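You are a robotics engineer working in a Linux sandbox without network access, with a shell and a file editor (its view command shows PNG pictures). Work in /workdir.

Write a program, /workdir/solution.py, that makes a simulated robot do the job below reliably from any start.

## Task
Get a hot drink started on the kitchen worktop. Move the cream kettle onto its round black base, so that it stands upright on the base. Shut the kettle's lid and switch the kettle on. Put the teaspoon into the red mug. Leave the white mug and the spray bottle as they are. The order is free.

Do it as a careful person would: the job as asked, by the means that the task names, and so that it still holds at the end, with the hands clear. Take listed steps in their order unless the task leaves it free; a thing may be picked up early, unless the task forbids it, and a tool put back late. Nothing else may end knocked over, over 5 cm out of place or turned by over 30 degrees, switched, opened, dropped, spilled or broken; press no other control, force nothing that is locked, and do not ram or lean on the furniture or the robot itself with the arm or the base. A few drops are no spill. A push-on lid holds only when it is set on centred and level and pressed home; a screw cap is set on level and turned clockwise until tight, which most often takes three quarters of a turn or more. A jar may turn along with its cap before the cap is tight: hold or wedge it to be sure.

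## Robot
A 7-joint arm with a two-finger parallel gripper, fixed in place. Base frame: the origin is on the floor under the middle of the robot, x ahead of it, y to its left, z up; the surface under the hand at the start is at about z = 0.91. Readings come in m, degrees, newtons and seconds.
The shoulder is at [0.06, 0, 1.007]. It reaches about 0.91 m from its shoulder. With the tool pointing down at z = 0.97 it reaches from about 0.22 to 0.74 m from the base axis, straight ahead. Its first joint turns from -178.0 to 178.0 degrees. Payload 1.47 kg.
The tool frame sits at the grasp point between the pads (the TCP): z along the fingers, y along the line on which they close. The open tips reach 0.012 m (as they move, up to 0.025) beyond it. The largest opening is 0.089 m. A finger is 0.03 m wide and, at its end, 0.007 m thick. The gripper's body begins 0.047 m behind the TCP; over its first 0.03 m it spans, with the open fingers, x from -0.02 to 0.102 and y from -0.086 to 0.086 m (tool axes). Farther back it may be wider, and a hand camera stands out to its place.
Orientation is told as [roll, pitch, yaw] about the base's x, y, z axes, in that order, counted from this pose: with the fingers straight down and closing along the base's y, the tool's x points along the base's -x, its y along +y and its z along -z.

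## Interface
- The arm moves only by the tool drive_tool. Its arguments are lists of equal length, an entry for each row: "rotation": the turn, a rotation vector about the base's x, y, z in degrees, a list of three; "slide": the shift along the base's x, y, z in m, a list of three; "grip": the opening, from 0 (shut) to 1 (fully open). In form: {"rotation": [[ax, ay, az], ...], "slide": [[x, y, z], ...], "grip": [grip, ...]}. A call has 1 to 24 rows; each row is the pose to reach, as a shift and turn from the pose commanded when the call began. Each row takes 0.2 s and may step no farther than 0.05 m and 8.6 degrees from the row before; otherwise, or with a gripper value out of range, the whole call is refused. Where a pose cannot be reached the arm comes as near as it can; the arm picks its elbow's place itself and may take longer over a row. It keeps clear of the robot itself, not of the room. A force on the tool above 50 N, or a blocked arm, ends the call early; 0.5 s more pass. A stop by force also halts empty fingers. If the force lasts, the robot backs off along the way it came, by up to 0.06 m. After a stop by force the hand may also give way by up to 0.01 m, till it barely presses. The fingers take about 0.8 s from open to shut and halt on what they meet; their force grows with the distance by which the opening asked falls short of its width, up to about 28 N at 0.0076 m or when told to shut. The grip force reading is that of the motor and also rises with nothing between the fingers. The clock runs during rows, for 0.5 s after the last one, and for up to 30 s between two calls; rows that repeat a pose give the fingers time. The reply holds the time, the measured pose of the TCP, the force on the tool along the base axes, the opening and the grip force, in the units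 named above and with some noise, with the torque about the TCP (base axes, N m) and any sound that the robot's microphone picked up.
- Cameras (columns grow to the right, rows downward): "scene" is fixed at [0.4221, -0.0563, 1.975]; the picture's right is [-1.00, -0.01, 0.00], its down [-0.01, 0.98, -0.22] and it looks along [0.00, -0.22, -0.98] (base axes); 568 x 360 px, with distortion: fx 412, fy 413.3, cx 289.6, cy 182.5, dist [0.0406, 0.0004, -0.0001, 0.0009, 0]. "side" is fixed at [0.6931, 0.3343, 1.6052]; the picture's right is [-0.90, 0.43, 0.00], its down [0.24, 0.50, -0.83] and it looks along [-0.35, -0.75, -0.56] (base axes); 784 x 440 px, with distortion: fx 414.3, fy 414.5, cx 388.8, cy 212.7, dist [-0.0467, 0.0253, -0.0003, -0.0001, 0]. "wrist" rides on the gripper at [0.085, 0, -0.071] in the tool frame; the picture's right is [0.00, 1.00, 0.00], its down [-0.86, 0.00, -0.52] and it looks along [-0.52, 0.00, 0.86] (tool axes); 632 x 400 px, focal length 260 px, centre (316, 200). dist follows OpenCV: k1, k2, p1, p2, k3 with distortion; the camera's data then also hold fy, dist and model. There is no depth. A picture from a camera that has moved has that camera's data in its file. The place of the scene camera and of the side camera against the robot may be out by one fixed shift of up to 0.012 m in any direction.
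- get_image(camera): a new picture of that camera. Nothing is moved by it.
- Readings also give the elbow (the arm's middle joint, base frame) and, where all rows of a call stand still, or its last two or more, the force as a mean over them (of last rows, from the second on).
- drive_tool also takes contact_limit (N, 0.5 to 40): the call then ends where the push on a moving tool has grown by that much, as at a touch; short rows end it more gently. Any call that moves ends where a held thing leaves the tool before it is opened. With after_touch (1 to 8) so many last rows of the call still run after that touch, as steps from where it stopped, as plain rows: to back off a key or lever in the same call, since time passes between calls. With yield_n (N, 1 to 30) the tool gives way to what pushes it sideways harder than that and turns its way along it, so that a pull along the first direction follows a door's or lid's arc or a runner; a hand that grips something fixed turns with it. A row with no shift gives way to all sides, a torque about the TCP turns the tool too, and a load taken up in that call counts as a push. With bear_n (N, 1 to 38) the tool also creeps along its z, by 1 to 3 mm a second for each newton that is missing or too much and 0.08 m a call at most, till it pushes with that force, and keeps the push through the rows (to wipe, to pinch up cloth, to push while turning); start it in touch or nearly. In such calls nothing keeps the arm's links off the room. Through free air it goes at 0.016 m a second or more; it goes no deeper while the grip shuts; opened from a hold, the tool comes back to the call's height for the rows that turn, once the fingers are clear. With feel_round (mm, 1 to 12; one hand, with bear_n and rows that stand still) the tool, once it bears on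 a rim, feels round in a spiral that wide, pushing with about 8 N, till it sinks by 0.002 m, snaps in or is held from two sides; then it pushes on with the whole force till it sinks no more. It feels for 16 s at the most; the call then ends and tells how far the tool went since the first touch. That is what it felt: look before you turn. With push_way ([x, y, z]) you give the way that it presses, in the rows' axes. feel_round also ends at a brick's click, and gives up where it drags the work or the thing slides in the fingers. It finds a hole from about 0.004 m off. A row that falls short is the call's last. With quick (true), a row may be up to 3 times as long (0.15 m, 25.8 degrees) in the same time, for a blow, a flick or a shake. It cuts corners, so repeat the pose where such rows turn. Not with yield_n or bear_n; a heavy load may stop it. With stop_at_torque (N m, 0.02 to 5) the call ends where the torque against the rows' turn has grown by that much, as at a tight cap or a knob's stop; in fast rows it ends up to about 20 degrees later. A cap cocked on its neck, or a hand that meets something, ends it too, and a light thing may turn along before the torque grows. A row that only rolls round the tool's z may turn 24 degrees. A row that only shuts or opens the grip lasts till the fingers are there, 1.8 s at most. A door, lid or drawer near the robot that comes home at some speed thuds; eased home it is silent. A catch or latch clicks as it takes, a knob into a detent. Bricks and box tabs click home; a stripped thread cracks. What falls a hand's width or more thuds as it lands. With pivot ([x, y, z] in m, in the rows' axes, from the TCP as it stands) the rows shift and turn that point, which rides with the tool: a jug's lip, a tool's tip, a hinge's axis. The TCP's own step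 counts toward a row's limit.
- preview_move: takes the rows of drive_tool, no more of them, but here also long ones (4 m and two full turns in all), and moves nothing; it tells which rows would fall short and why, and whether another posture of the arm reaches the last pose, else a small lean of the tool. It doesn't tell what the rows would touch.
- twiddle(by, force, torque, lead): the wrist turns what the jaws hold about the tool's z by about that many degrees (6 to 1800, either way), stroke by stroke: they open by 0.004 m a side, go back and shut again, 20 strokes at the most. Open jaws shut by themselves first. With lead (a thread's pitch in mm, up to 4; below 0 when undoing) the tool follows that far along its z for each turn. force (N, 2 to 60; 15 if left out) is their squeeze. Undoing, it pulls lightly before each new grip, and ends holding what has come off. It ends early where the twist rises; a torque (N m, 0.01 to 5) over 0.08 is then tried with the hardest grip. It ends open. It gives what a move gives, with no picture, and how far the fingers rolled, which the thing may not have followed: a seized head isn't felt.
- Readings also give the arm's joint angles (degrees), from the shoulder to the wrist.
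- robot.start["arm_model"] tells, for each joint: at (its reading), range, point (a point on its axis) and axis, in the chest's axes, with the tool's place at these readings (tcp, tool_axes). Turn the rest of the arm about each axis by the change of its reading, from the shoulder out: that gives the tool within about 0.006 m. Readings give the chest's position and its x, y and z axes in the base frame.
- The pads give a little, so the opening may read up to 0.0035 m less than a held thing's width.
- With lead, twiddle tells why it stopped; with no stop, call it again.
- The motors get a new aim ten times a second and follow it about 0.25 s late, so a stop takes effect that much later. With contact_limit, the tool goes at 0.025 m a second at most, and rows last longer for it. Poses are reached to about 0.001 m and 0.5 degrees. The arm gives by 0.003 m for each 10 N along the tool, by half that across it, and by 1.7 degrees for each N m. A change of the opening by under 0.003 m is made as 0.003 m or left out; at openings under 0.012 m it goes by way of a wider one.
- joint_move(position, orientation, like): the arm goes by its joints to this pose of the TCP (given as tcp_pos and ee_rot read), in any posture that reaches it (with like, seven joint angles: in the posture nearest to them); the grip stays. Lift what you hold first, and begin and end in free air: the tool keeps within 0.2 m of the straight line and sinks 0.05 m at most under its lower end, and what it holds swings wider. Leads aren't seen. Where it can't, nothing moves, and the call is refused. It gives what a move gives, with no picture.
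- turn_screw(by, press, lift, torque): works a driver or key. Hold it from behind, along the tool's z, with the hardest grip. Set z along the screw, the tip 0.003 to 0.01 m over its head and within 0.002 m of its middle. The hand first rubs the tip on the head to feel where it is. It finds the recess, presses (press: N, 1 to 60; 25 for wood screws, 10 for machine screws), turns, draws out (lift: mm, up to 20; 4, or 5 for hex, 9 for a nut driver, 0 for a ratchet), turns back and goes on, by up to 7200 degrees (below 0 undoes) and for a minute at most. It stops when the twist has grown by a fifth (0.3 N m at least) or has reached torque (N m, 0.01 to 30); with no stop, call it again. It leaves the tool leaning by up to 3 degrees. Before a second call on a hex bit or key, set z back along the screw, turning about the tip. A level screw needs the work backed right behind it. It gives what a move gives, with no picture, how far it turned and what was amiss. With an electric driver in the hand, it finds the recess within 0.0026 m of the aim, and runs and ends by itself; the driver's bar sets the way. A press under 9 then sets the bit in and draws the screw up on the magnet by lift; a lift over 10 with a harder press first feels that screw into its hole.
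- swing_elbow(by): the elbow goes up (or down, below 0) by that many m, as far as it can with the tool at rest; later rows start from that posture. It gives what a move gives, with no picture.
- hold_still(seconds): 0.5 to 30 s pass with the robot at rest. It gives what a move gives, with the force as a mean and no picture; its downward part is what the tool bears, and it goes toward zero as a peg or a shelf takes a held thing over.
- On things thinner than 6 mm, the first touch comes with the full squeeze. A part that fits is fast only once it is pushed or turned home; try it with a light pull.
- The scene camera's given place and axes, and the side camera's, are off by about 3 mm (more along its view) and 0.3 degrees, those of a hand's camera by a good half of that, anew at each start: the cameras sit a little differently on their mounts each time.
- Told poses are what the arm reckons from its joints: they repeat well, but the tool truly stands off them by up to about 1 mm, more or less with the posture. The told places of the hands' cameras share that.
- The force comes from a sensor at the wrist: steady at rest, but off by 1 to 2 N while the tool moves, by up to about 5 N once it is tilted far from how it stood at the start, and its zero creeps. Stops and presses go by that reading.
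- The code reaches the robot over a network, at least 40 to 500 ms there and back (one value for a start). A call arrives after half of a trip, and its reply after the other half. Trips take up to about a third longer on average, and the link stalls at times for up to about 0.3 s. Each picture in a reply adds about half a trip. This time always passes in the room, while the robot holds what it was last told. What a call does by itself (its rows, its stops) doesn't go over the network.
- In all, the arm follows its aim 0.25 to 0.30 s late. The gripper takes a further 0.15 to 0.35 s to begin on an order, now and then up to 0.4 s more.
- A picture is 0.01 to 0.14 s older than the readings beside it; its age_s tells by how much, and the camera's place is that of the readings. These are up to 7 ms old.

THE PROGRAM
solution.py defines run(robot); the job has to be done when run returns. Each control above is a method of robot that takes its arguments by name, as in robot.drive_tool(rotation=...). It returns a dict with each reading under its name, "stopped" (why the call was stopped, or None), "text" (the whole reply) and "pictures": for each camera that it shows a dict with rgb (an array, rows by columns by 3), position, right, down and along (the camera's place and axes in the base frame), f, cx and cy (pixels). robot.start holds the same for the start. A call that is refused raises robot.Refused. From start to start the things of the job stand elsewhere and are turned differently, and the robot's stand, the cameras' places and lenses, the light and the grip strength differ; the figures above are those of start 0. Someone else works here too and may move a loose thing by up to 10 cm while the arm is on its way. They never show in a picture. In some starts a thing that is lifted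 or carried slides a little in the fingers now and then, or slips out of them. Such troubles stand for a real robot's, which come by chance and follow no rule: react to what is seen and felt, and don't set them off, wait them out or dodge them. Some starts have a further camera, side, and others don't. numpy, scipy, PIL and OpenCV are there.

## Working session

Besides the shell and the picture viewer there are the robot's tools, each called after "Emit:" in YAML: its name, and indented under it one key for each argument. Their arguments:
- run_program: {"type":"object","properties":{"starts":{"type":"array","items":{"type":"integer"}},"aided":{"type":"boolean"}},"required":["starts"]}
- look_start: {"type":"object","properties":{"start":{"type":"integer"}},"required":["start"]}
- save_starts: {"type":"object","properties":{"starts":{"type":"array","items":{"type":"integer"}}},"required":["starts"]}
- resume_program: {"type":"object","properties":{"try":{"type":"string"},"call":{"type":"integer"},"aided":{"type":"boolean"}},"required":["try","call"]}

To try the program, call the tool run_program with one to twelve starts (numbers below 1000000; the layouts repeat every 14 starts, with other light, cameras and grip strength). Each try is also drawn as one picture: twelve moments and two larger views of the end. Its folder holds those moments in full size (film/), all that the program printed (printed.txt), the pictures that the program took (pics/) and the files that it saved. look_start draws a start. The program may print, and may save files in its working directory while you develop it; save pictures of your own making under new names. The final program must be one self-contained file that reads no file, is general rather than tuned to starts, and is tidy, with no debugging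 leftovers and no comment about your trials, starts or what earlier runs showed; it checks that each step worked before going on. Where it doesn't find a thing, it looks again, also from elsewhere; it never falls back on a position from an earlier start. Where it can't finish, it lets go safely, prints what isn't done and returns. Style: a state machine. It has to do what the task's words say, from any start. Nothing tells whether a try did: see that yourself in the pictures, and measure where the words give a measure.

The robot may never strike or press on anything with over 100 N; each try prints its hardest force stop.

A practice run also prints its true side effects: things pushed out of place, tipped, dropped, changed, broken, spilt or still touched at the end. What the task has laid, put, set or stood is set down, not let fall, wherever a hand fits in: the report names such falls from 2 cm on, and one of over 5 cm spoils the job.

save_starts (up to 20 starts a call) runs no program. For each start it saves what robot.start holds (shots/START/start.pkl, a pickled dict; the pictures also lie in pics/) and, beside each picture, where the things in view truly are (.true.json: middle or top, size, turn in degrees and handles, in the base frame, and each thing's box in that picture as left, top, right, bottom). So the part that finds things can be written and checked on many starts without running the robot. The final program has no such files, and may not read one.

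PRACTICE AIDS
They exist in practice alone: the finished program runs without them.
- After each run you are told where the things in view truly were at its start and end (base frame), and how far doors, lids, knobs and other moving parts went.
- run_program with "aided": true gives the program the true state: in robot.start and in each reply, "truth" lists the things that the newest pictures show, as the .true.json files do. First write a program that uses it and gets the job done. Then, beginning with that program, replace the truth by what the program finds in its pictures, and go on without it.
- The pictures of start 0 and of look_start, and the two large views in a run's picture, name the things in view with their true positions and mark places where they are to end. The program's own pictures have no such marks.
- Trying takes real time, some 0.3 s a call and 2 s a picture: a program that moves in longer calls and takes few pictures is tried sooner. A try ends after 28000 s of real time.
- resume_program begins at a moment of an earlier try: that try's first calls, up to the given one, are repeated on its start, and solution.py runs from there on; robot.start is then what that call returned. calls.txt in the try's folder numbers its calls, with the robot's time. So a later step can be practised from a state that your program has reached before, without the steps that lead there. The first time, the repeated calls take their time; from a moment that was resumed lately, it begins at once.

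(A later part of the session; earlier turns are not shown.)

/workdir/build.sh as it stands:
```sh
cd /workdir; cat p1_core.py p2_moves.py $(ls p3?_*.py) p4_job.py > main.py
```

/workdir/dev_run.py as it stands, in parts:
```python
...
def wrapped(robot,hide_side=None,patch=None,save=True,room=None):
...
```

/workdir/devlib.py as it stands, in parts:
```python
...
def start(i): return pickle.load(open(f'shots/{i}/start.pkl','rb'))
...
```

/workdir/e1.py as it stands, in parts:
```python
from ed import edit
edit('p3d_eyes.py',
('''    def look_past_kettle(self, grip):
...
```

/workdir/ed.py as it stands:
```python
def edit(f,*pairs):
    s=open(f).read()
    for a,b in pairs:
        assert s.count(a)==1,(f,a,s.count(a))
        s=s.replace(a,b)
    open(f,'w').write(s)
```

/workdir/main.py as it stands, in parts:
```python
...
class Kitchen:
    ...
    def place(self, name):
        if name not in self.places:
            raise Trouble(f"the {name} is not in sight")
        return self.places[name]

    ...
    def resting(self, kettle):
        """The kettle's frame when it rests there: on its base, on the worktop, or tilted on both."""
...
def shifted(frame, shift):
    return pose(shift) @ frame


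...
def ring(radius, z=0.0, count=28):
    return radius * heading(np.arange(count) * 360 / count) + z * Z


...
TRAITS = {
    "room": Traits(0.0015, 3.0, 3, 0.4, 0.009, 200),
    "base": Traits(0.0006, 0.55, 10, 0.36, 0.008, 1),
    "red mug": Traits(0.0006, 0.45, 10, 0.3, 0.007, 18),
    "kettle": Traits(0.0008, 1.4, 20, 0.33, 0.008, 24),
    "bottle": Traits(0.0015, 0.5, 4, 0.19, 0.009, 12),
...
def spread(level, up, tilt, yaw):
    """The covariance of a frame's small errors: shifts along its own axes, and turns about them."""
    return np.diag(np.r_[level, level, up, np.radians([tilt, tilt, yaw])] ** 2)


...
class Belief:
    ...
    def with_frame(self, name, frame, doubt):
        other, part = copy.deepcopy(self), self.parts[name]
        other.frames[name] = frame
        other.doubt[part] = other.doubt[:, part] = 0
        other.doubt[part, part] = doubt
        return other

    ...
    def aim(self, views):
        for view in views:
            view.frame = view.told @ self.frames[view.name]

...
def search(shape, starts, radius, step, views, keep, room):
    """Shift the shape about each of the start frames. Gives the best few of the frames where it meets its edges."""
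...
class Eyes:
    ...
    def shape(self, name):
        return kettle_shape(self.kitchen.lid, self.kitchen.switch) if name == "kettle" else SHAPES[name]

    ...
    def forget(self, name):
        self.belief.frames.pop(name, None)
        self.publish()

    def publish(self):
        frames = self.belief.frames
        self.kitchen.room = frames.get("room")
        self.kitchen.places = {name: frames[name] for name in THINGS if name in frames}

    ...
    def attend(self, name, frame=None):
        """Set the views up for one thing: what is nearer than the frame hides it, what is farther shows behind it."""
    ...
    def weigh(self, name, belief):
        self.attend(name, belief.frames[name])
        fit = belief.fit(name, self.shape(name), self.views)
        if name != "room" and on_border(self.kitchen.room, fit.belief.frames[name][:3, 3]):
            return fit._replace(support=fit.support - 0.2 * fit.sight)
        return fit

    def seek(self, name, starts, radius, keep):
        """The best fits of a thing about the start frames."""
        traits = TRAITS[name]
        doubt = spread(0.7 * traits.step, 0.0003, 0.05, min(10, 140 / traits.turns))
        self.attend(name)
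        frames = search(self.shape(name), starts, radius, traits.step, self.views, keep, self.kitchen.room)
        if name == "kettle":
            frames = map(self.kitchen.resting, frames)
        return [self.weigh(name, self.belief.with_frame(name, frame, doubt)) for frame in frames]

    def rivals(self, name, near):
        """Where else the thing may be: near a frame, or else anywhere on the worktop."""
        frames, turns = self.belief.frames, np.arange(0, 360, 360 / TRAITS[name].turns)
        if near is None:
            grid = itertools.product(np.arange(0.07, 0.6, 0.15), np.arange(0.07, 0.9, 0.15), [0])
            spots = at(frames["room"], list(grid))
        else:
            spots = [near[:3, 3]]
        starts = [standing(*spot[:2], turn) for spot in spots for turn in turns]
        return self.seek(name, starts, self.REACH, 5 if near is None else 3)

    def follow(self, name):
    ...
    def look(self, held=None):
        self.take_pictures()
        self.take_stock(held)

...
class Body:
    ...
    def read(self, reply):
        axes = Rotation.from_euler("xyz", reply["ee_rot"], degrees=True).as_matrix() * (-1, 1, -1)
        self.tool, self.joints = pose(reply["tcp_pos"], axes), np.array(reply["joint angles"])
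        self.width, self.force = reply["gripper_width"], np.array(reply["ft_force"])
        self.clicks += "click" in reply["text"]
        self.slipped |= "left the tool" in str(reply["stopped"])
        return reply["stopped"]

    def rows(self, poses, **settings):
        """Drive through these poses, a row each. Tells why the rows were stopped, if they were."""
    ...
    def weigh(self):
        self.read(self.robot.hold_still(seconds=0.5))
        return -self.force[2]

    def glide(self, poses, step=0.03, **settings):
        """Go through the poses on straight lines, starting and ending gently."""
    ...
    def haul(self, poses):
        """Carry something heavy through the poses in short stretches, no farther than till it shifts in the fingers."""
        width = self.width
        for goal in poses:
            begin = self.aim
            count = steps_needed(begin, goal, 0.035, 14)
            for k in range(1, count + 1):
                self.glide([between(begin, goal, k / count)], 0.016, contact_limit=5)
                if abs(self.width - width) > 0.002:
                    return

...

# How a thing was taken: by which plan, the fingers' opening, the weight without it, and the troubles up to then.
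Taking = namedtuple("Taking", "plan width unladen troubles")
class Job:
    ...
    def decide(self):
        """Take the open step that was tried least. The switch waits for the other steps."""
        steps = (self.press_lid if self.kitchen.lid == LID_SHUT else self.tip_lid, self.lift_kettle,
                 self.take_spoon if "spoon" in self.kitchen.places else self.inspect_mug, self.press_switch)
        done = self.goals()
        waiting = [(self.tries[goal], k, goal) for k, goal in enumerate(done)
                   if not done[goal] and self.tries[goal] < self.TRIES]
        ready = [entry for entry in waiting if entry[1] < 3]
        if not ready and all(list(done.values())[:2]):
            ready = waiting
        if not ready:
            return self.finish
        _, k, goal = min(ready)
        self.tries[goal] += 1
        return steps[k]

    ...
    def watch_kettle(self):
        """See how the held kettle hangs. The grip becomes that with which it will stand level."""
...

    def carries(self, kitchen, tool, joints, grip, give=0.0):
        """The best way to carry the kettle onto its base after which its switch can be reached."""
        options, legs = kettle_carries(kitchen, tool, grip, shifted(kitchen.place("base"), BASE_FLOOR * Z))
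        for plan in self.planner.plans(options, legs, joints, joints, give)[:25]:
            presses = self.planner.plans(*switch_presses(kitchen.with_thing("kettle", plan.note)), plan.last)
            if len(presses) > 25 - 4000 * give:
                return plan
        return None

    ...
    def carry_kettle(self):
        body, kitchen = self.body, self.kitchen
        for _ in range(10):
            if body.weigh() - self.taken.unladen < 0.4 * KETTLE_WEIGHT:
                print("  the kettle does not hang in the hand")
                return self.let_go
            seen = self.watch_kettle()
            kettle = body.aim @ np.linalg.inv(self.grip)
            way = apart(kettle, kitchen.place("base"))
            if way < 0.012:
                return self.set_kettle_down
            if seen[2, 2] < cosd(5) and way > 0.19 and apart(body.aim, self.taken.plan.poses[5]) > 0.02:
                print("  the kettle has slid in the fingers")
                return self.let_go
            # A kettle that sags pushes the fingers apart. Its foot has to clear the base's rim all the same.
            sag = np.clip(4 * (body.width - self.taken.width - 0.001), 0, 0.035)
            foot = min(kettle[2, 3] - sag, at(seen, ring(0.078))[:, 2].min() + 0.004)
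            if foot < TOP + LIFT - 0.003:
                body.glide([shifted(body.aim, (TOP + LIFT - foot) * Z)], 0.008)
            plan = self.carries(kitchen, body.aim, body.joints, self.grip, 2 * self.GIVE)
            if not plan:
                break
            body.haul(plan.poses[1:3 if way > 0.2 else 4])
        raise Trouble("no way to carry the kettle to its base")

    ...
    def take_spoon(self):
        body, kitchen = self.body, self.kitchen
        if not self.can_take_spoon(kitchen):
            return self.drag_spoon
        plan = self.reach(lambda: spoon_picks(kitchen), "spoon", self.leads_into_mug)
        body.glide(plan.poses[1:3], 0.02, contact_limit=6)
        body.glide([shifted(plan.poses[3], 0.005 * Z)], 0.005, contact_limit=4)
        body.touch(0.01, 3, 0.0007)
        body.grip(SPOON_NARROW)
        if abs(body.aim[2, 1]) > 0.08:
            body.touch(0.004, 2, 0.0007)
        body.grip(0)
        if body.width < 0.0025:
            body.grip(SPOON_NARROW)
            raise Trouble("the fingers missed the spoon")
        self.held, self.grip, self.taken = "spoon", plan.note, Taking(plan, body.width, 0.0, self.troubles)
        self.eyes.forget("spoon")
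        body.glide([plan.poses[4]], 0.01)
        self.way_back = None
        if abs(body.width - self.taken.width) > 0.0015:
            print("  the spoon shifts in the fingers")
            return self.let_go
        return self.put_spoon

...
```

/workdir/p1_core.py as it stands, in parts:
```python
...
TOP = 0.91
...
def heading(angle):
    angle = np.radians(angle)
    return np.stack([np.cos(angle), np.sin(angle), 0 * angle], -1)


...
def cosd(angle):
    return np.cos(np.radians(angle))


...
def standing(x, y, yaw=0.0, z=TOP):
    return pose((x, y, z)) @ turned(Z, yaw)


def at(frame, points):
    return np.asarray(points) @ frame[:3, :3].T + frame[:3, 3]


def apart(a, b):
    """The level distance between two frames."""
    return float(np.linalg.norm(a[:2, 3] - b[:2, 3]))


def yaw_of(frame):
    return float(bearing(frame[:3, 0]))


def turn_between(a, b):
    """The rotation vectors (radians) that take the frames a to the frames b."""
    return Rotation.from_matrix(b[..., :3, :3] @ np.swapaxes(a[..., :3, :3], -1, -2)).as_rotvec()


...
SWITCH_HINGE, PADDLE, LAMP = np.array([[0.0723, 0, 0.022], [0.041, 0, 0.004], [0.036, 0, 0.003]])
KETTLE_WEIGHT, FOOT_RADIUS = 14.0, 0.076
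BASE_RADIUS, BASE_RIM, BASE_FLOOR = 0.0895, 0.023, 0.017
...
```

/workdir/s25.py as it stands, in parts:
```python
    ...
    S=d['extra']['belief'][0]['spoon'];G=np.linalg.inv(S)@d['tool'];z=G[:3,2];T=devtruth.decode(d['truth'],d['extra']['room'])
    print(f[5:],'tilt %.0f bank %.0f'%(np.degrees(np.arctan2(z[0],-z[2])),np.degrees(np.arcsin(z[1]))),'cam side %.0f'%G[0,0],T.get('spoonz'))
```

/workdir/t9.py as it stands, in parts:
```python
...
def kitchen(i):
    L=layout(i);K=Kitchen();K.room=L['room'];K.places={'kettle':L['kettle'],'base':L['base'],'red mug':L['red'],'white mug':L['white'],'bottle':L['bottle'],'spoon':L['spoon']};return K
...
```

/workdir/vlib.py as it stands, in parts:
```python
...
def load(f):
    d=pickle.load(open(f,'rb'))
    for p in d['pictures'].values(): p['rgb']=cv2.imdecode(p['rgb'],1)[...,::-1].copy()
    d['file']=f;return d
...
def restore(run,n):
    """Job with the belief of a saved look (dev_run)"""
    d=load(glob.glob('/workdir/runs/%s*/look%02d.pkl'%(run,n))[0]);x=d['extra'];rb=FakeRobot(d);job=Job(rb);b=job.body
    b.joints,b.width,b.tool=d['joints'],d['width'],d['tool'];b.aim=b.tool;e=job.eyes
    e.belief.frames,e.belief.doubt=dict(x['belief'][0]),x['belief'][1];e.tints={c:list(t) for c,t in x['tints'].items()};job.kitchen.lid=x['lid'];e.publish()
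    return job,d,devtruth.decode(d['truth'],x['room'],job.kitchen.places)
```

```bash
cd /workdir && python3 - <<'E'
from ed import edit
edit('p1_core.py',("KETTLE_WEIGHT, FOOT_RADIUS = 14.0, 0.076","KETTLE_WEIGHT, KETTLE_MIDDLE, FOOT_RADIUS = 14.0, (0.01, 0, 0.08), 0.076"))
edit('p4_job.py',
('''        self.read(self.robot.hold_still(seconds=0.5))
        return -self.force[2]
''','''        """The force and the torque on the tool at rest."""
        reply = self.robot.hold_still(seconds=0.5)
        self.read(reply)
        return np.array([reply["ft_force"], reply["ft_torque"]])
'''),
('''        width = self.width
        for goal''','''        width, load = self.width, self.force[2]
        for goal'''),
("if abs(self.width - width) > 0.002:\n                    return","if abs(self.width - width) > 0.002 or abs(self.force[2] - load) > 4:\n                    return"),
('''            if body.weigh() - self.taken.unladen < 0.4 * KETTLE_WEIGHT:
                print("  the kettle does not hang in the hand")
                return self.let_go
            seen = self.watch_kettle()
''','''            seen = self.watch_kettle()
            if not self.bears(seen):
                print("  the kettle does not hang free in the hand")
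                return self.let_go
'''),
('''    def carries(self, kitchen''','''    def bears(self, kettle):
        """Whether the wrist feels the weight of a kettle that hangs there."""
        force, torque = self.body.weigh() - self.taken.unladen
        weight, lever = -force[2], at(kettle, KETTLE_MIDDLE) - self.body.tool[:3, 3]
        return weight > 0.6 * KETTLE_WEIGHT and np.linalg.norm((torque / weight + np.cross(lever, Z))[:2]) < 0.035

    def carries(self, kitchen'''),
("the weight without it,","the wrist's load without it,"),
("Taking(plan, body.width, 0.0, self.troubles)","Taking(plan, body.width, None, self.troubles)"),
)
edit('p3d_eyes.py',
('''        traits = TRAITS[name]
        doubt = spread(0.7 * traits.step, 0.0003, 0.05, min(10, 140 / traits.turns))
        self.attend(name)
        frames = search(self.shape(name), starts, radius, traits.step, self.views, keep, self.kitchen.room)
        if name == "kettle":
            frames = map(self.kitchen.resting, frames)
        return [self.weigh(name, self.belief.with_frame(name, frame, doubt)) for frame in frames]
''','''        traits, fits = TRAITS[name], []
        self.attend(name)
        for frame in search(self.shape(name), starts, radius, traits.step, self.views, keep, self.kitchen.room):
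            frame = self.kitchen.resting(frame) if name == "kettle" else frame
            doubt = spread(0.7 * traits.step, 0.0003, 0.05, min(10, 140 / traits.turns))
            if frame[2, 3] > TOP + 0.001:
                doubt += spread(0, 0.002, 1 + tilt_of(frame) / 5, 0)
            fits.append(self.weigh(name, self.belief.with_frame(name, frame, doubt)))
        return fits
'''),
('''        return self.seek(name, starts, self.REACH, 5 if near is None else 3)
''','''        fits = self.seek(name, starts, self.REACH, 5 if near is None else 3)
        if name == "kettle" and "base" in frames and (near is None or 0.015 < apart(near, frames["base"]) < 0.2):
            rim = at(frames["base"], np.vstack([0 * Z, ring(0.055, count=4), ring(0.125, count=10)]))
            starts = [self.kitchen.resting(standing(*spot[:2], turn)) for spot in rim for turn in turns]
            fits += self.seek(name, starts, 0.05, 3)
        return fits
'''),
)
edit('p1_core.py',('''def turn_between(''','''def tilt_of(frame):
    return float(np.degrees(np.arccos(min(frame[2, 2], 1))))


def turn_between('''))
edit('p4_job.py',("seen[2, 2] < cosd(5) and","tilt_of(seen) > 5 and"))
E
sh build.sh
cat > s42.py <<'E'
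# replay survey looks after a dropped kettle
import glob,pickle,sys,numpy as np,vlib,devtruth,time
from main import *
run,first,last=sys.argv[1],int(sys.argv[2]),int(sys.argv[3])
for cams in (('scene','wrist','side'),('scene','wrist')):
    job,d,T=vlib.restore(run,first-1);e=job.eyes;b=job.body;e.tints={c:t for c,t in e.tints.items() if c in cams}
    e.forget('kettle')
    for n in range(first,last+1):
        d=vlib.load(glob.glob('runs/%s*/look%02d.pkl'%(run,n))[0]);b.robot.d=d;b.joints,b.width,b.tool=d['joints'],d['width'],d['tool']
        t=time.time();e.look();k=job.kitchen.places.get('kettle');tr={x['name']:x for x in d['truth']}
        if k is None: print(n,'--');continue
        err=lambda name,p: (1000*(at(k,p)-tr[name]['centre'])).round() if name in tr else None
        print(n,len(cams),'tilt %.1f yaw %.0f/%.0f z %.3f'%(tilt_of(k),yaw_of(k),tr['kettle']['yaw'],k[2,3]),'lid',err('kettle lid',(0.004,0,0.198+0.0)),'kettle' in e.confirmed,'%.1fs'%(time.time()-t))
E
export OMP_NUM_THREADS=1; python3 s42.py 036_start116 9 11; python3 s42.py 036_start115 8 10;python3 s42.py 036_start115 12 13; grep -n "LOOK\|^#" runs/036_start11[23]/log.txt | grep -A4 "survey" | cut -c14-110 | grep LOOK
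```

```text
9 3 tilt 15.0 yaw 41/41 z 0.928 lid [-1. -3. -2.] True 11.9s
10 3 tilt 15.2 yaw 41/41 z 0.928 lid [-1. -3. -2.] True 3.1s
11 3 tilt 15.3 yaw 41/41 z 0.928 lid [-1. -2. -2.] True 3.1s
9 2 tilt 14.3 yaw 42/41 z 0.928 lid [-3. -2. -1.] True 7.4s
10 2 tilt 14.5 yaw 41/41 z 0.929 lid [-2. -2. -1.] True 1.9s
11 2 tilt 14.9 yaw 41/41 z 0.928 lid [-2. -2. -1.] True 2.0s
8 3 tilt 8.4 yaw 162/161 z 0.925 lid [-2.  5.  3.] True 10.5s
9 3 tilt 8.4 yaw 162/161 z 0.924 lid [-2.  4.  2.] True 2.9s
10 3 tilt 8.5 yaw 162/161 z 0.924 lid [-2.  4.  1.] True 2.5s
8 2 tilt 8.2 yaw 162/161 z 0.926 lid [-2.  5.  3.] True 6.9s
9 2 tilt 8.3 yaw 162/161 z 0.925 lid [-2.  4.  3.] True 2.0s
10 2 tilt 8.4 yaw 162/161 z 0.925 lid [-2.  4.  2.] True 1.7s
12 3 tilt 10.3 yaw 133/134 z 0.926 lid [-1.  4.  1.] True 9.7s
13 3 tilt 10.5 yaw 133/134 z 0.925 lid [-1.  3.  1.] True 2.7s
12 2 tilt 11.3 yaw 131/134 z 0.927 lid [-2.  3.  2.] True 6.5s
13 2 tilt 11.3 yaw 131/134 z 0.926 lid [-2.  3.  1.] True 2.1s
t112/log.txt:4:   LOOK01  ba:2/ re:1/-2 ke:1/-0 bo:? wh:? sp:-- lid+0 room 3
t112/log.txt:5:   LOOK02  ba:3/ re:1/-2 ke:2/-1 bo:? wh:? sp:-- lid+0 room 3
t112/log.txt:61:   LOOK08  ba:4/ re:2/-2 ke:17/0 bo:? wh:3/-2 sp:-- lid+1 room 4
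t112/log.txt:62:   LOOK09  ba:4/ re:2/-2 ke:17/0 bo:? wh:3/-2 sp:-- lid+1 room 4
t113/log.txt:4:   LOOK01  ba:2/ re:1/1 ke:3/0 bo:? wh:? sp:-- lid+0 room 2
t113/log.txt:5:   LOOK02  ba:2/ re:1/1 ke:2/0 bo:? wh:2/-2 sp:-- lid+0 room 2
t113/log.txt:66:   LOOK09  ba:2/ re:2/0 ke:9/4 bo:? wh:? sp:-- lid+1 room 1
t113/log.txt:67:   LOOK10  ba:1/ re:2/0 ke:8/4 bo:? wh:? sp:-- lid+1 room 1
```

```bash
cd /workdir && cat > solution.py <<'E'
import sys; sys.path.insert(0,'/workdir')
import dev_run, numpy as np
from main import *
def run(robot):
    k=[t for t in robot.start['truth'] if t['name']=='kettle'][0]['centre']
    lim={0.495:0.14,0.631:0.085,0.566:0.0,0.647:0.11,0.671:0.0,0.598:0.1}.get(round(k[0],3),0.12)
    def patch(job,tap):
        b=job.body;glide=b.glide;done=[];weigh=b.weigh;out=[]
        def g(poses,*a,**kw):
            if job.held=='kettle' and job.taken and not done and lim:
                way=apart(b.aim@np.linalg.inv(job.grip),job.kitchen.place('base'))
                if way<lim+0.012:
                    done.append(1);print('INJECT at way %.3f'%way)
                    b.opening=0.05;b.rows([b.aim]*6);b.opening=0;b.rows([b.aim]*5)
            return glide(poses,*a,**kw)
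        b.glide=g
        def w():
            r=weigh()
            if job.held=='kettle':
                f,t=r-job.taken.unladen;K=job.kitchen.place('kettle');c=b.tool[:3,3]+np.cross(t,Z)/-f[2]*np.array([1,1,0])
                e=t/-f[2]+np.cross(at(K,KETTLE_MIDDLE)-b.tool[:3,3],Z)
                print(' W %.1f'%-f[2],(1000*np.cross(e,Z)@K[:3,:3])[:2].round(),'tilt %.0f'%tilt_of(K))
            return r
        b.weigh=w
        job.kitchen.spoon_in_mug=True;job.switched_on=True
        job.press_switch=job.finish
    dev_run.wrapped(robot,patch=patch)
E
```

```text
(no output)
```

Emit:
run_program:
  starts: [112,114,115,116,124]
  aided: true

```text
start 112: the program ran to its end; ended at 207 s after 117 calls; force stops 0; side effects: none; picture: runs/037_start112/film.png
truly, at the start (base frame, m): kettle middle [0.495, -0.493, 1.008], turned 148.0 degrees; kettle base top [0.298, -0.63, 0.927], turned -66.0 degrees; kettle lid middle [0.476, -0.482, 1.166], turned to 81.9 degrees (shut 0.0, open 82.0); kettle switch middle [0.526, -0.398, 0.932], turned to -0.0 degrees (shut 0.0, open 14.0); teaspoon middle [0.376, -0.107, 0.917], turned -165.0 degrees; mug middle [0.596, -0.154, 0.957], turned -46.0 degrees; tea bag middle [0.284, -0.241, 0.915]
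truly, at the end (base frame, m): kettle middle [0.266, -0.637, 1.024], turned 178.0 degrees; kettle base top [0.298, -0.633, 0.927], turned -66.0 degrees; kettle lid middle [0.294, -0.639, 1.125], turned to -0.0 degrees (shut 0.0, open 82.0); kettle switch middle [0.246, -0.54, 0.948], turned to 0.0 degrees (shut 0.0, open 14.0); teaspoon middle [0.376, -0.107, 0.917], turned -165.0 degrees; mug middle [0.596, -0.154, 0.957], turned -46.0 degrees; kettle base middle [0.298, -0.633, 0.921], turned -66.0 degrees; mug middle [0.424, -0.254, 0.957], turned -95.0 degrees; tea bag middle [0.284, -0.241, 0.915]; second socket switch middle [0.575, -0.667, 1.167], turned to 7.0 degrees (shut -7.0, open 7.0); socket switch middle [0.596, -0.646, 1.167], turned to -7.0 degrees (shut -7.0, open 7.0); top drawer middle [0.317, -0.428, 0.787], slid to 0.0 (shut 0.0, open 0.475); spray bottle middle [0.679, -0.396, 1.045], turned -135.0 degrees; spray bottle trigger middle [0.705, -0.37, 1.135], turned to -0.0 degrees (shut 0.0, open 20.0)
truly, parts that move: kettle lid turns from 0 (shut) to 82 (open) degrees: 81.9 at the start, -0 to 81.9 on the way, -0 at the end; kettle switch turns from 0 (shut) to 14 (open) degrees: -0 at the start, -0 to -0 on the way, 0 at the end; spray bottle trigger turns from 0 (shut) to 20 (open) degrees: -0 at the start, -0 to -0 on the way, -0 at the end; socket switch turns from -7 (shut) to 7 (open) degrees: -7 at the start, -7 to -7 on the way, -7 at the end; second socket switch turns from -7 (shut) to 7 (open) degrees: 7 at the start, 7 to 7 on the way, 7 at the end; top drawer slides from 0 (shut) to 475 (open) mm: 0 at the start, 0 to 0 on the way, 0 at the end; second drawer slides from 0 (shut) to 475 (open) mm: 0 at the start, 0 to 0 on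 the way, 0 at the end; microwave door turns from 0 (shut) to 100 (open) degrees: 0 at the start, 0 to 0 on the way, 0 at the end
layout 0 cams 2
 W 16.5 [24. -4.] tilt 1
INJECT at way 0.138
 W 2.6 [ 88. -11.] tilt 1
#64 carry kettle:   the kettle does not hang free in the hand
 W 16.5 [23. -1.] tilt 1
 W 16.4 [25.  2.] tilt 1
#117 finish: not done: switch the kettle on
end t207 calls 117 troubles 0 seat 3.6

start 114: the program ran to its end; ended at 248 s after 147 calls; force stops 0; side effects: none; picture: runs/037_start114/film.png
truly, at the start (base frame, m): kettle middle [0.598, -0.056, 1.008], turned 5.0 degrees; kettle base top [0.643, -0.263, 0.927], turned -169.0 degrees; kettle lid middle [0.62, -0.054, 1.166], turned to 81.9 degrees (shut 0.0, open 82.0); kettle switch middle [0.631, -0.15, 0.932], turned to -0.0 degrees (shut 0.0, open 14.0); teaspoon middle [0.41, 0.289, 0.917], turned 179.0 degrees; mug middle [0.657, 0.275, 0.957], turned -110.0 degrees; tea bag middle [0.371, 0.08, 0.915]; mug middle [0.48, 0.17, 0.957], turned -50.0 degrees
truly, at the end (base frame, m): kettle middle [0.651, -0.233, 1.024], turned 82.0 degrees; kettle base top [0.648, -0.266, 0.927], turned -178.0 degrees; kettle lid middle [0.646, -0.26, 1.125], turned to -0.0 degrees (shut 0.0, open 82.0); kettle switch middle [0.75, -0.223, 0.948], turned to 0.0 degrees (shut 0.0, open 14.0); teaspoon middle [0.41, 0.289, 0.917], turned 179.0 degrees; mug middle [0.657, 0.275, 0.957], turned -110.0 degrees; kettle base middle [0.648, -0.266, 0.921], turned -178.0 degrees; second socket switch middle [0.879, -0.015, 1.167], turned to 7.0 degrees (shut -7.0, open 7.0); socket switch middle [0.879, 0.015, 1.167], turned to -7.0 degrees (shut -7.0, open 7.0); tea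 bag middle [0.371, 0.08, 0.915]; mug middle [0.48, 0.17, 0.957], turned -50.0 degrees; top drawer middle [0.527, -0.029, 0.787], slid to 0.0 (shut 0.0, open 0.475)
truly, parts that move: kettle lid turns from 0 (shut) to 82 (open) degrees: 81.9 at the start, -0 to 81.9 on the way, -0 at the end; kettle switch turns from 0 (shut) to 14 (open) degrees: -0 at the start, -0 to -0 on the way, 0 at the end; spray bottle trigger turns from 0 (shut) to 20 (open) degrees: -0 at the start, -0 to -0 on the way, -0 at the end; top drawer slides from 0 (shut) to 475 (open) mm: 0 at the start, 0 to 0 on the way, 0 at the end; socket switch turns from -7 (shut) to 7 (open) degrees: -7 at the start, -7 to -7 on the way, -7 at the end; second socket switch turns from -7 (shut) to 7 (open) degrees: 7 at the start, 7 to 7 on the way, 7 at the end; second drawer slides from 0 (shut) to 475 (open) mm: 0 at the start, 0 to 0 on the way, 0 at the end
layout 2 cams 2
 W 13.4 [ 5. -2.] tilt 1
 W 14.0 [8. 0.] tilt 1
INJECT at way 0.078
 W -0.4 [2262.   -9.] tilt 2
#94 carry kettle:   the kettle does not hang free in the hand
 W 16.4 [19. -4.] tilt 2
 W 16.4 [19. -3.] tilt 2
#147 finish: not done: switch the kettle on
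end t248 calls 147 troubles 0 seat 3.0

start 115: the program ran to its end; ended at 154 s after 93 calls; force stops 0; side effects: none; picture: runs/037_start115/film.png
truly, at the start (base frame, m): kettle middle [0.566, -0.491, 1.008], turned -141.0 degrees; kettle base top [0.208, -0.574, 0.927], turned -15.0 degrees; kettle lid middle [0.549, -0.505, 1.166], turned to 81.9 degrees (shut 0.0, open 82.0); kettle switch middle [0.487, -0.431, 0.932], turned to -0.0 degrees (shut 0.0, open 14.0); teaspoon middle [0.598, -0.143, 0.917], turned -5.0 degrees; mug middle [0.531, 0.024, 0.957], turned 138.0 degrees; tea bag middle [0.319, -0.205, 0.915]
truly, at the end (base frame, m): kettle middle [0.173, -0.578, 1.024], turned -176.0 degrees; kettle base top [0.208, -0.574, 0.927], turned -15.0 degrees; kettle lid middle [0.201, -0.577, 1.125], turned to -0.0 degrees (shut 0.0, open 82.0); kettle switch middle [0.143, -0.483, 0.948], turned to 0.0 degrees (shut 0.0, open 14.0); teaspoon middle [0.598, -0.143, 0.917], turned -5.0 degrees; mug middle [0.531, 0.024, 0.957], turned 138.0 degrees; kettle base middle [0.208, -0.574, 0.921], turned -15.0 degrees; tea bag middle [0.319, -0.205, 0.915]; mug middle [0.46, -0.219, 0.957], turned -95.0 degrees; top drawer middle [0.352, -0.392, 0.787], slid to 0.0 (shut 0.0, open 0.475); second socket switch middle [0.611, -0.632, 1.167], turned to 7.0 degrees (shut -7.0, open 7.0); socket switch middle [0.632, -0.611, 1.167], turned to -7.0 degrees (shut -7.0, open 7.0)
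truly, parts that move: kettle lid turns from 0 (shut) to 82 (open) degrees: 81.9 at the start, -0 to 81.9 on the way, -0 at the end; kettle switch turns from 0 (shut) to 14 (open) degrees: -0 at the start, -0 to -0 on the way, 0 at the end; spray bottle trigger turns from 0 (shut) to 20 (open) degrees: -0 at the start, -0 to -0 on the way, -0 at the end; socket switch turns from -7 (shut) to 7 (open) degrees: -7 at the start, -7 to -7 on the way, -7 at the end; second socket switch turns from -7 (shut) to 7 (open) degrees: 7 at the start, 7 to 7 on the way, 7 at the end; top drawer slides from 0 (shut) to 475 (open) mm: 0 at the start, 0 to 0 on the way, 0 at the end; microwave door turns from 0 (shut) to 100 (open) degrees: 0 at the start, 0 to 0 on the way, 0 at the end
layout 3 cams 2
 W 15.7 [17. -0.] tilt 1
 W 15.5 [13. -2.] tilt 2
 W 15.6 [12. -4.] tilt 1
#93 finish: not done: switch the kettle on
end t153 calls 93 troubles 0 seat 3.9

start 116: the program ran to its end; ended at 186 s after 124 calls; force stops 0; side effects: none; picture: runs/037_start116/film.png
truly, at the start (base frame, m): kettle middle [0.647, -0.044, 1.008], turned 101.0 degrees; kettle base top [0.391, -0.188, 0.927], turned 123.0 degrees; kettle lid middle [0.643, -0.023, 1.166], turned to 81.9 degrees (shut 0.0, open 82.0); kettle switch middle [0.738, -0.003, 0.932], turned to -0.0 degrees (shut 0.0, open 14.0); teaspoon middle [0.311, 0.226, 0.917], turned 87.0 degrees; mug middle [0.402, 0.368, 0.957], turned -3.0 degrees; tea bag middle [0.371, 0.08, 0.915]; mug middle [0.48, 0.17, 0.957], turned -50.0 degrees
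truly, at the end (base frame, m): kettle middle [0.416, -0.171, 1.024], turned 39.0 degrees; kettle base top [0.388, -0.19, 0.927], turned 121.0 degrees; kettle lid middle [0.393, -0.188, 1.125], turned to -0.0 degrees (shut 0.0, open 82.0); kettle switch middle [0.495, -0.231, 0.948], turned to 0.0 degrees (shut 0.0, open 14.0); teaspoon middle [0.311, 0.226, 0.917], turned 87.0 degrees; mug middle [0.402, 0.368, 0.957], turned -3.0 degrees; tea bag middle [0.371, 0.08, 0.915]; mug middle [0.48, 0.17, 0.957], turned -50.0 degrees; kettle base middle [0.388, -0.19, 0.921], turned 121.0 degrees
truly, parts that move: kettle lid turns from 0 (shut) to 82 (open) degrees: 81.9 at the start, -0 to 81.9 on the way, -0 at the end; kettle switch turns from 0 (shut) to 14 (open) degrees: -0 at the start, -0 to -0 on the way, 0 at the end; second socket switch turns from -7 (shut) to 7 (open) degrees: 7 at the start, 7 to 7 on the way, 7 at the end; socket switch turns from -7 (shut) to 7 (open) degrees: -7 at the start, -7 to -7 on the way, -7 at the end; spray bottle trigger turns from 0 (shut) to 20 (open) degrees: -0 at the start, -0 to -0 on the way, -0 at the end; top drawer slides from 0 (shut) to 475 (open) mm: 0 at the start, 0 to 0 on the way, 0 at the end
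layout 4 cams 2
 W 13.9 [8. 2.] tilt 1
 W 13.4 [ 0. -5.] tilt 1
INJECT at way 0.098
 W -0.4 [287. 353.] tilt 1
#73 carry kettle:   the kettle does not hang free in the hand
 W 16.4 [22.  5.] tilt 1
 W 15.9 [17. -6.] tilt 1
#124 finish: not done: switch the kettle on
end t186 calls 124 troubles 0 seat 2.2

start 124: the program ran to its end; ended at 140 s after 105 calls; force stops 0; side effects: none; picture: runs/037_start124/film.png
truly, at the start (base frame, m): kettle middle [0.671, -0.484, 1.008], turned -119.0 degrees; kettle base top [0.427, -0.631, 0.927], turned -16.0 degrees; kettle lid middle [0.661, -0.503, 1.166], turned to 81.3 degrees (shut 0.0, open 82.0); kettle switch middle [0.575, -0.459, 0.932], turned to 0.0 degrees (shut 0.0, open 14.0); teaspoon middle [0.552, 0.055, 0.917], turned -176.0 degrees; mug middle [0.706, -0.102, 0.957], turned 9.0 degrees; tea bag middle [0.39, -0.135, 0.915]; mug middle [0.53, -0.148, 0.957], turned -95.0 degrees
truly, at the end (base frame, m): kettle middle [0.407, -0.656, 1.024], turned -140.0 degrees; kettle lid middle [0.428, -0.638, 1.125], turned to -0.0 degrees (shut 0.0, open 82.0); kettle switch middle [0.326, -0.598, 0.948], turned to 0.0 degrees (shut 0.0, open 14.0); teaspoon middle [0.552, 0.055, 0.917], turned -176.0 degrees; mug middle [0.706, -0.102, 0.957], turned 9.0 degrees; kettle base middle [0.427, -0.632, 0.921], turned -16.0 degrees; second socket switch middle [0.682, -0.561, 1.167], turned to 7.0 degrees (shut -7.0, open 7.0); socket switch middle [0.703, -0.54, 1.167], turned to -6.9 degrees (shut -7.0, open 7.0); top drawer middle [0.423, -0.322, 0.787], slid to 0.0 (shut 0.0, open 0.475)
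truly, parts that move: kettle lid turns from 0 (shut) to 82 (open) degrees: 81.3 at the start, -0 to 81.3 on the way, -0 at the end; kettle switch turns from 0 (shut) to 14 (open) degrees: 0 at the start, 0 to 0 on the way, 0 at the end; spray bottle trigger turns from 0 (shut) to 20 (open) degrees: -0 at the start, -0 to -0 on the way, -0 at the end; socket switch turns from -7 (shut) to 7 (open) degrees: -6.9 at the start, -6.9 to -6.9 on the way, -6.9 at the end; second socket switch turns from -7 (shut) to 7 (open) degrees: 7 at the start, 7 to 7 on the way, 7 at the end; top drawer slides from 0 (shut) to 475 (open) mm: 0 at the start, 0 to 0 on the way, 0 at the end; microwave door turns from 0 (shut) to 100 (open) degrees: 0 at the start, 0 to 0 on the way, 0 at the end
layout 12 cams 3
 W 13.7 [6. 4.] tilt 3
 W 13.9 [5. 3.] tilt 4
 W 13.7 [2. 3.] tilt 4
#105 finish: not done: switch the kettle on
end t140 calls 105 troubles 0 seat 6.5
```

```bash
cd /workdir && sed -i 's/14.0, (0.01, 0, 0.08), 0.076/14.0, (0.022, 0, 0.08), 0.076/' p1_core.py && sh build.sh && cat > solution.py <<'E'
import sys; sys.path.insert(0,'/workdir')
import dev_run, numpy as np
from main import *
def run(robot):
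    k=[t for t in robot.start['truth'] if t['name']=='kettle'][0]['centre']
    todo={0.495:{'tip_lid':(0.05,90),'lift_kettle':(0.05,0),'put_spoon':(0.07,40)},
          0.647:{'press_lid':(0.06,200),'set_kettle_down':(0.06,0),'press_switch':(0.04,200)},
          0.566:{'lift_kettle':(0.04,180),'put_spoon':(0.04,200),'press_switch':(0.05,-60)}}[round(k[0],3)]
    def patch(job,tap):
        reach=job.reach;e=job.eyes
        def move(thing,d):
            e.belief.frames[thing]=shifted(e.belief.frames[thing],d);e.publish()
        def r(moves,thing,accept=None):
            plan=reach(moves,thing,accept);st=sys._getframe(1).f_code.co_name
            if st in todo:
                n,a=todo.pop(st);d=n*heading(a+yaw_of(job.kitchen.place('kettle' if thing=='kettle' else thing)));print('INJECT',st);move(thing,d)
                P=np.array([shifted(p,d) for p in plan.poses]);job.body.glide([P[0]],contact_limit=6);job.way_back=[P[0]];plan=plan._replace(poses=P)
            return plan
        job.reach=r
        sd=job.set_kettle_down
        def set_kettle_down():
            if 'set_kettle_down' in todo:
                n,a=todo.pop('set_kettle_down');print('INJECT base');move('base',n*heading(a))
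            return sd()
        job.set_kettle_down=set_kettle_down
    dev_run.wrapped(robot,patch=patch)
E
```

```text
(no output)
```

Emit:
run_program:
  starts: [112,115,116]
  aided: true

```text
start 112: the program ran to its end; ended at 379 s after 210 calls; force stops 0; side effects: none; picture: runs/038_start112/film.png
truly, at the start (base frame, m): kettle middle [0.495, -0.493, 1.008], turned 148.0 degrees; kettle base top [0.298, -0.63, 0.927], turned -66.0 degrees; kettle lid middle [0.476, -0.482, 1.166], turned to 81.9 degrees (shut 0.0, open 82.0); kettle switch middle [0.526, -0.398, 0.932], turned to -0.0 degrees (shut 0.0, open 14.0); teaspoon middle [0.376, -0.107, 0.917], turned -165.0 degrees; mug middle [0.596, -0.154, 0.957], turned -46.0 degrees; tea bag middle [0.284, -0.241, 0.915]
truly, at the end (base frame, m): kettle middle [0.273, -0.613, 1.024], turned 146.0 degrees; kettle base top [0.298, -0.63, 0.927], turned -66.0 degrees; kettle lid middle [0.296, -0.629, 1.125], turned to -0.0 degrees (shut 0.0, open 82.0); kettle switch middle [0.308, -0.52, 0.939], turned to 14.0 degrees (shut 0.0, open 14.0); teaspoon middle [0.604, -0.142, 0.98], turned -174.0 degrees; mug middle [0.596, -0.154, 0.957], turned -47.0 degrees; kettle base middle [0.298, -0.63, 0.921], turned -66.0 degrees; tea bag middle [0.284, -0.241, 0.915]; mug middle [0.424, -0.254, 0.957], turned -95.0 degrees; top drawer middle [0.317, -0.428, 0.787], slid to 0.0 (shut 0.0, open 0.475); second socket switch middle [0.575, -0.667, 1.167], turned to 7.0 degrees (shut -7.0, open 7.0); socket switch middle [0.596, -0.646, 1.167], turned to -7.0 degrees (shut -7.0, open 7.0); spray bottle middle [0.679, -0.396, 1.045], turned -135.0 degrees; spray bottle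 trigger middle [0.705, -0.37, 1.135], turned to -0.0 degrees (shut 0.0, open 20.0)
truly, parts that move: kettle lid turns from 0 (shut) to 82 (open) degrees: 81.9 at the start, -0 to 81.9 on the way, -0 at the end; kettle switch turns from 0 (shut) to 14 (open) degrees: -0 at the start, -0 to 14 on the way, 14 at the end; spray bottle trigger turns from 0 (shut) to 20 (open) degrees: -0 at the start, -0 to -0 on the way, -0 at the end; socket switch turns from -7 (shut) to 7 (open) degrees: -7 at the start, -7 to -7 on the way, -7 at the end; second socket switch turns from -7 (shut) to 7 (open) degrees: 7 at the start, 7 to 7 on the way, 7 at the end; top drawer slides from 0 (shut) to 475 (open) mm: 0 at the start, 0 to 0 on the way, 0 at the end; second drawer slides from 0 (shut) to 475 (open) mm: 0 at the start, 0 to 0 on the way, 0 at the end; microwave door turns from 0 (shut) to 100 (open) degrees: 0 at the start, 0 to 0 on the way, 0 at the end
layout 0 cams 2
INJECT tip_lid
INJECT lift_kettle
#54 lift kettle:   trouble: the fingers missed the handle
#76 take spoon:   trouble: the fingers missed the spoon
INJECT put_spoon
#169 put spoon:   trouble: a move was stopped in row 15: the force on the tool changed by as much as was asked
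end t379 calls 210 troubles 3 seat 2.3

start 115: the program ran to its end; ended at 403 s after 249 calls; force stops 0; side effects: none; picture: runs/038_start115/film.png
truly, at the start (base frame, m): kettle middle [0.566, -0.491, 1.008], turned -141.0 degrees; kettle base top [0.208, -0.574, 0.927], turned -15.0 degrees; kettle lid middle [0.549, -0.505, 1.166], turned to 81.9 degrees (shut 0.0, open 82.0); kettle switch middle [0.487, -0.431, 0.932], turned to -0.0 degrees (shut 0.0, open 14.0); teaspoon middle [0.598, -0.143, 0.917], turned -5.0 degrees; mug middle [0.531, 0.024, 0.957], turned 138.0 degrees; tea bag middle [0.319, -0.205, 0.915]
truly, at the end (base frame, m): kettle middle [0.175, -0.582, 1.024], turned -171.0 degrees; kettle lid middle [0.203, -0.578, 1.125], turned to -0.0 degrees (shut 0.0, open 82.0); kettle switch middle [0.136, -0.492, 0.939], turned to 14.0 degrees (shut 0.0, open 14.0); teaspoon middle [0.55, -0.009, 0.981], turned 107.0 degrees; mug middle [0.531, 0.024, 0.957], turned 138.0 degrees; kettle base middle [0.208, -0.574, 0.921], turned -15.0 degrees; tea bag middle [0.319, -0.205, 0.915]; microwave door middle [-0.117, -0.765, 0.993], turned to 0.0 degrees (shut 0.0, open 100.0); top drawer middle [0.352, -0.392, 0.787], slid to 0.0 (shut 0.0, open 0.475)
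truly, parts that move: kettle lid turns from 0 (shut) to 82 (open) degrees: 81.9 at the start, -0 to 81.9 on the way, -0 at the end; kettle switch turns from 0 (shut) to 14 (open) degrees: -0 at the start, -0 to 14 on the way, 14 at the end; spray bottle trigger turns from 0 (shut) to 20 (open) degrees: -0 at the start, -0 to -0 on the way, -0 at the end; socket switch turns from -7 (shut) to 7 (open) degrees: -7 at the start, -7 to -7 on the way, -7 at the end; second socket switch turns from -7 (shut) to 7 (open) degrees: 7 at the start, 7 to 7 on the way, 7 at the end; top drawer slides from 0 (shut) to 475 (open) mm: 0 at the start, 0 to 0 on the way, 0 at the end; second drawer slides from 0 (shut) to 475 (open) mm: 0 at the start, 0 to 0 on the way, 0 at the end; tap spout turns from 0 (shut) to 60 (open) degrees: 0 at the start, 0 to 0 on the way, 0 at the end
layout 3 cams 3
INJECT lift_kettle
#67 lift kettle:   trouble: the fingers missed the handle
INJECT put_spoon
#106 put spoon:   trouble: a move was stopped in row 7: the force on the tool changed by as much as was asked
INJECT press_switch
#209 press switch:   trouble: the fingers missed the switch
end t402 calls 249 troubles 3 seat 4.2

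start 116: the program ran to its end; ended at 306 s after 212 calls; force stops 0; side effects: none; picture: runs/038_start116/film.png
truly, at the start (base frame, m): kettle middle [0.647, -0.044, 1.008], turned 101.0 degrees; kettle base top [0.391, -0.188, 0.927], turned 123.0 degrees; kettle lid middle [0.643, -0.023, 1.166], turned to 81.9 degrees (shut 0.0, open 82.0); kettle switch middle [0.738, -0.003, 0.932], turned to -0.0 degrees (shut 0.0, open 14.0); teaspoon middle [0.311, 0.226, 0.917], turned 87.0 degrees; mug middle [0.402, 0.368, 0.957], turned -3.0 degrees; tea bag middle [0.371, 0.08, 0.915]; mug middle [0.48, 0.17, 0.957], turned -50.0 degrees
truly, at the end (base frame, m): kettle middle [0.361, -0.184, 1.024], turned 170.0 degrees; kettle base top [0.391, -0.188, 0.927], turned 123.0 degrees; kettle lid middle [0.388, -0.189, 1.125], turned to -0.0 degrees (shut 0.0, open 82.0); kettle switch middle [0.355, -0.086, 0.939], turned to 14.0 degrees (shut 0.0, open 14.0); teaspoon middle [0.406, 0.368, 0.981], turned 179.0 degrees; mug middle [0.402, 0.368, 0.957], turned -3.0 degrees; tea bag middle [0.371, 0.08, 0.915]; kettle base middle [0.391, -0.188, 0.921], turned 123.0 degrees; mug middle [0.48, 0.17, 0.957], turned -50.0 degrees
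truly, parts that move: kettle lid turns from 0 (shut) to 82 (open) degrees: 81.9 at the start, -0 to 81.9 on the way, -0 at the end; kettle switch turns from 0 (shut) to 14 (open) degrees: -0 at the start, -0 to 14 on the way, 14 at the end; second socket switch turns from -7 (shut) to 7 (open) degrees: 7 at the start, 7 to 7 on the way, 7 at the end; socket switch turns from -7 (shut) to 7 (open) degrees: -7 at the start, -7 to -7 on the way, -7 at the end; spray bottle trigger turns from 0 (shut) to 20 (open) degrees: -0 at the start, -0 to -0 on the way, -0 at the end; microwave door turns from 0 (shut) to 100 (open) degrees: 0 at the start, 0 to 0 on the way, 0 at the end; top drawer slides from 0 (shut) to 475 (open) mm: 0 at the start, 0 to 0 on the way, 0 at the end
layout 4 cams 2
INJECT press_lid
#40 press lid:   trouble: the lid did not catch
INJECT base
#96 set kettle down:   trouble: the kettle is not over its base
INJECT press_switch
#182 press switch:   trouble: the fingers missed the switch
end t305 calls 212 troubles 3 seat 1.9
```

```bash
cd /workdir && sh build.sh && cp main.py solution.py && awk 'length>120' solution.py | wc -l && grep -n "open(\|pickle\|truth\|import " solution.py
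```

```text
0
7:import copy
8:import itertools
9:from collections import namedtuple
11:import cv2
12:import numpy as np
13:from scipy.ndimage import grey_closing
14:from scipy.spatial.transform import Rotation
```

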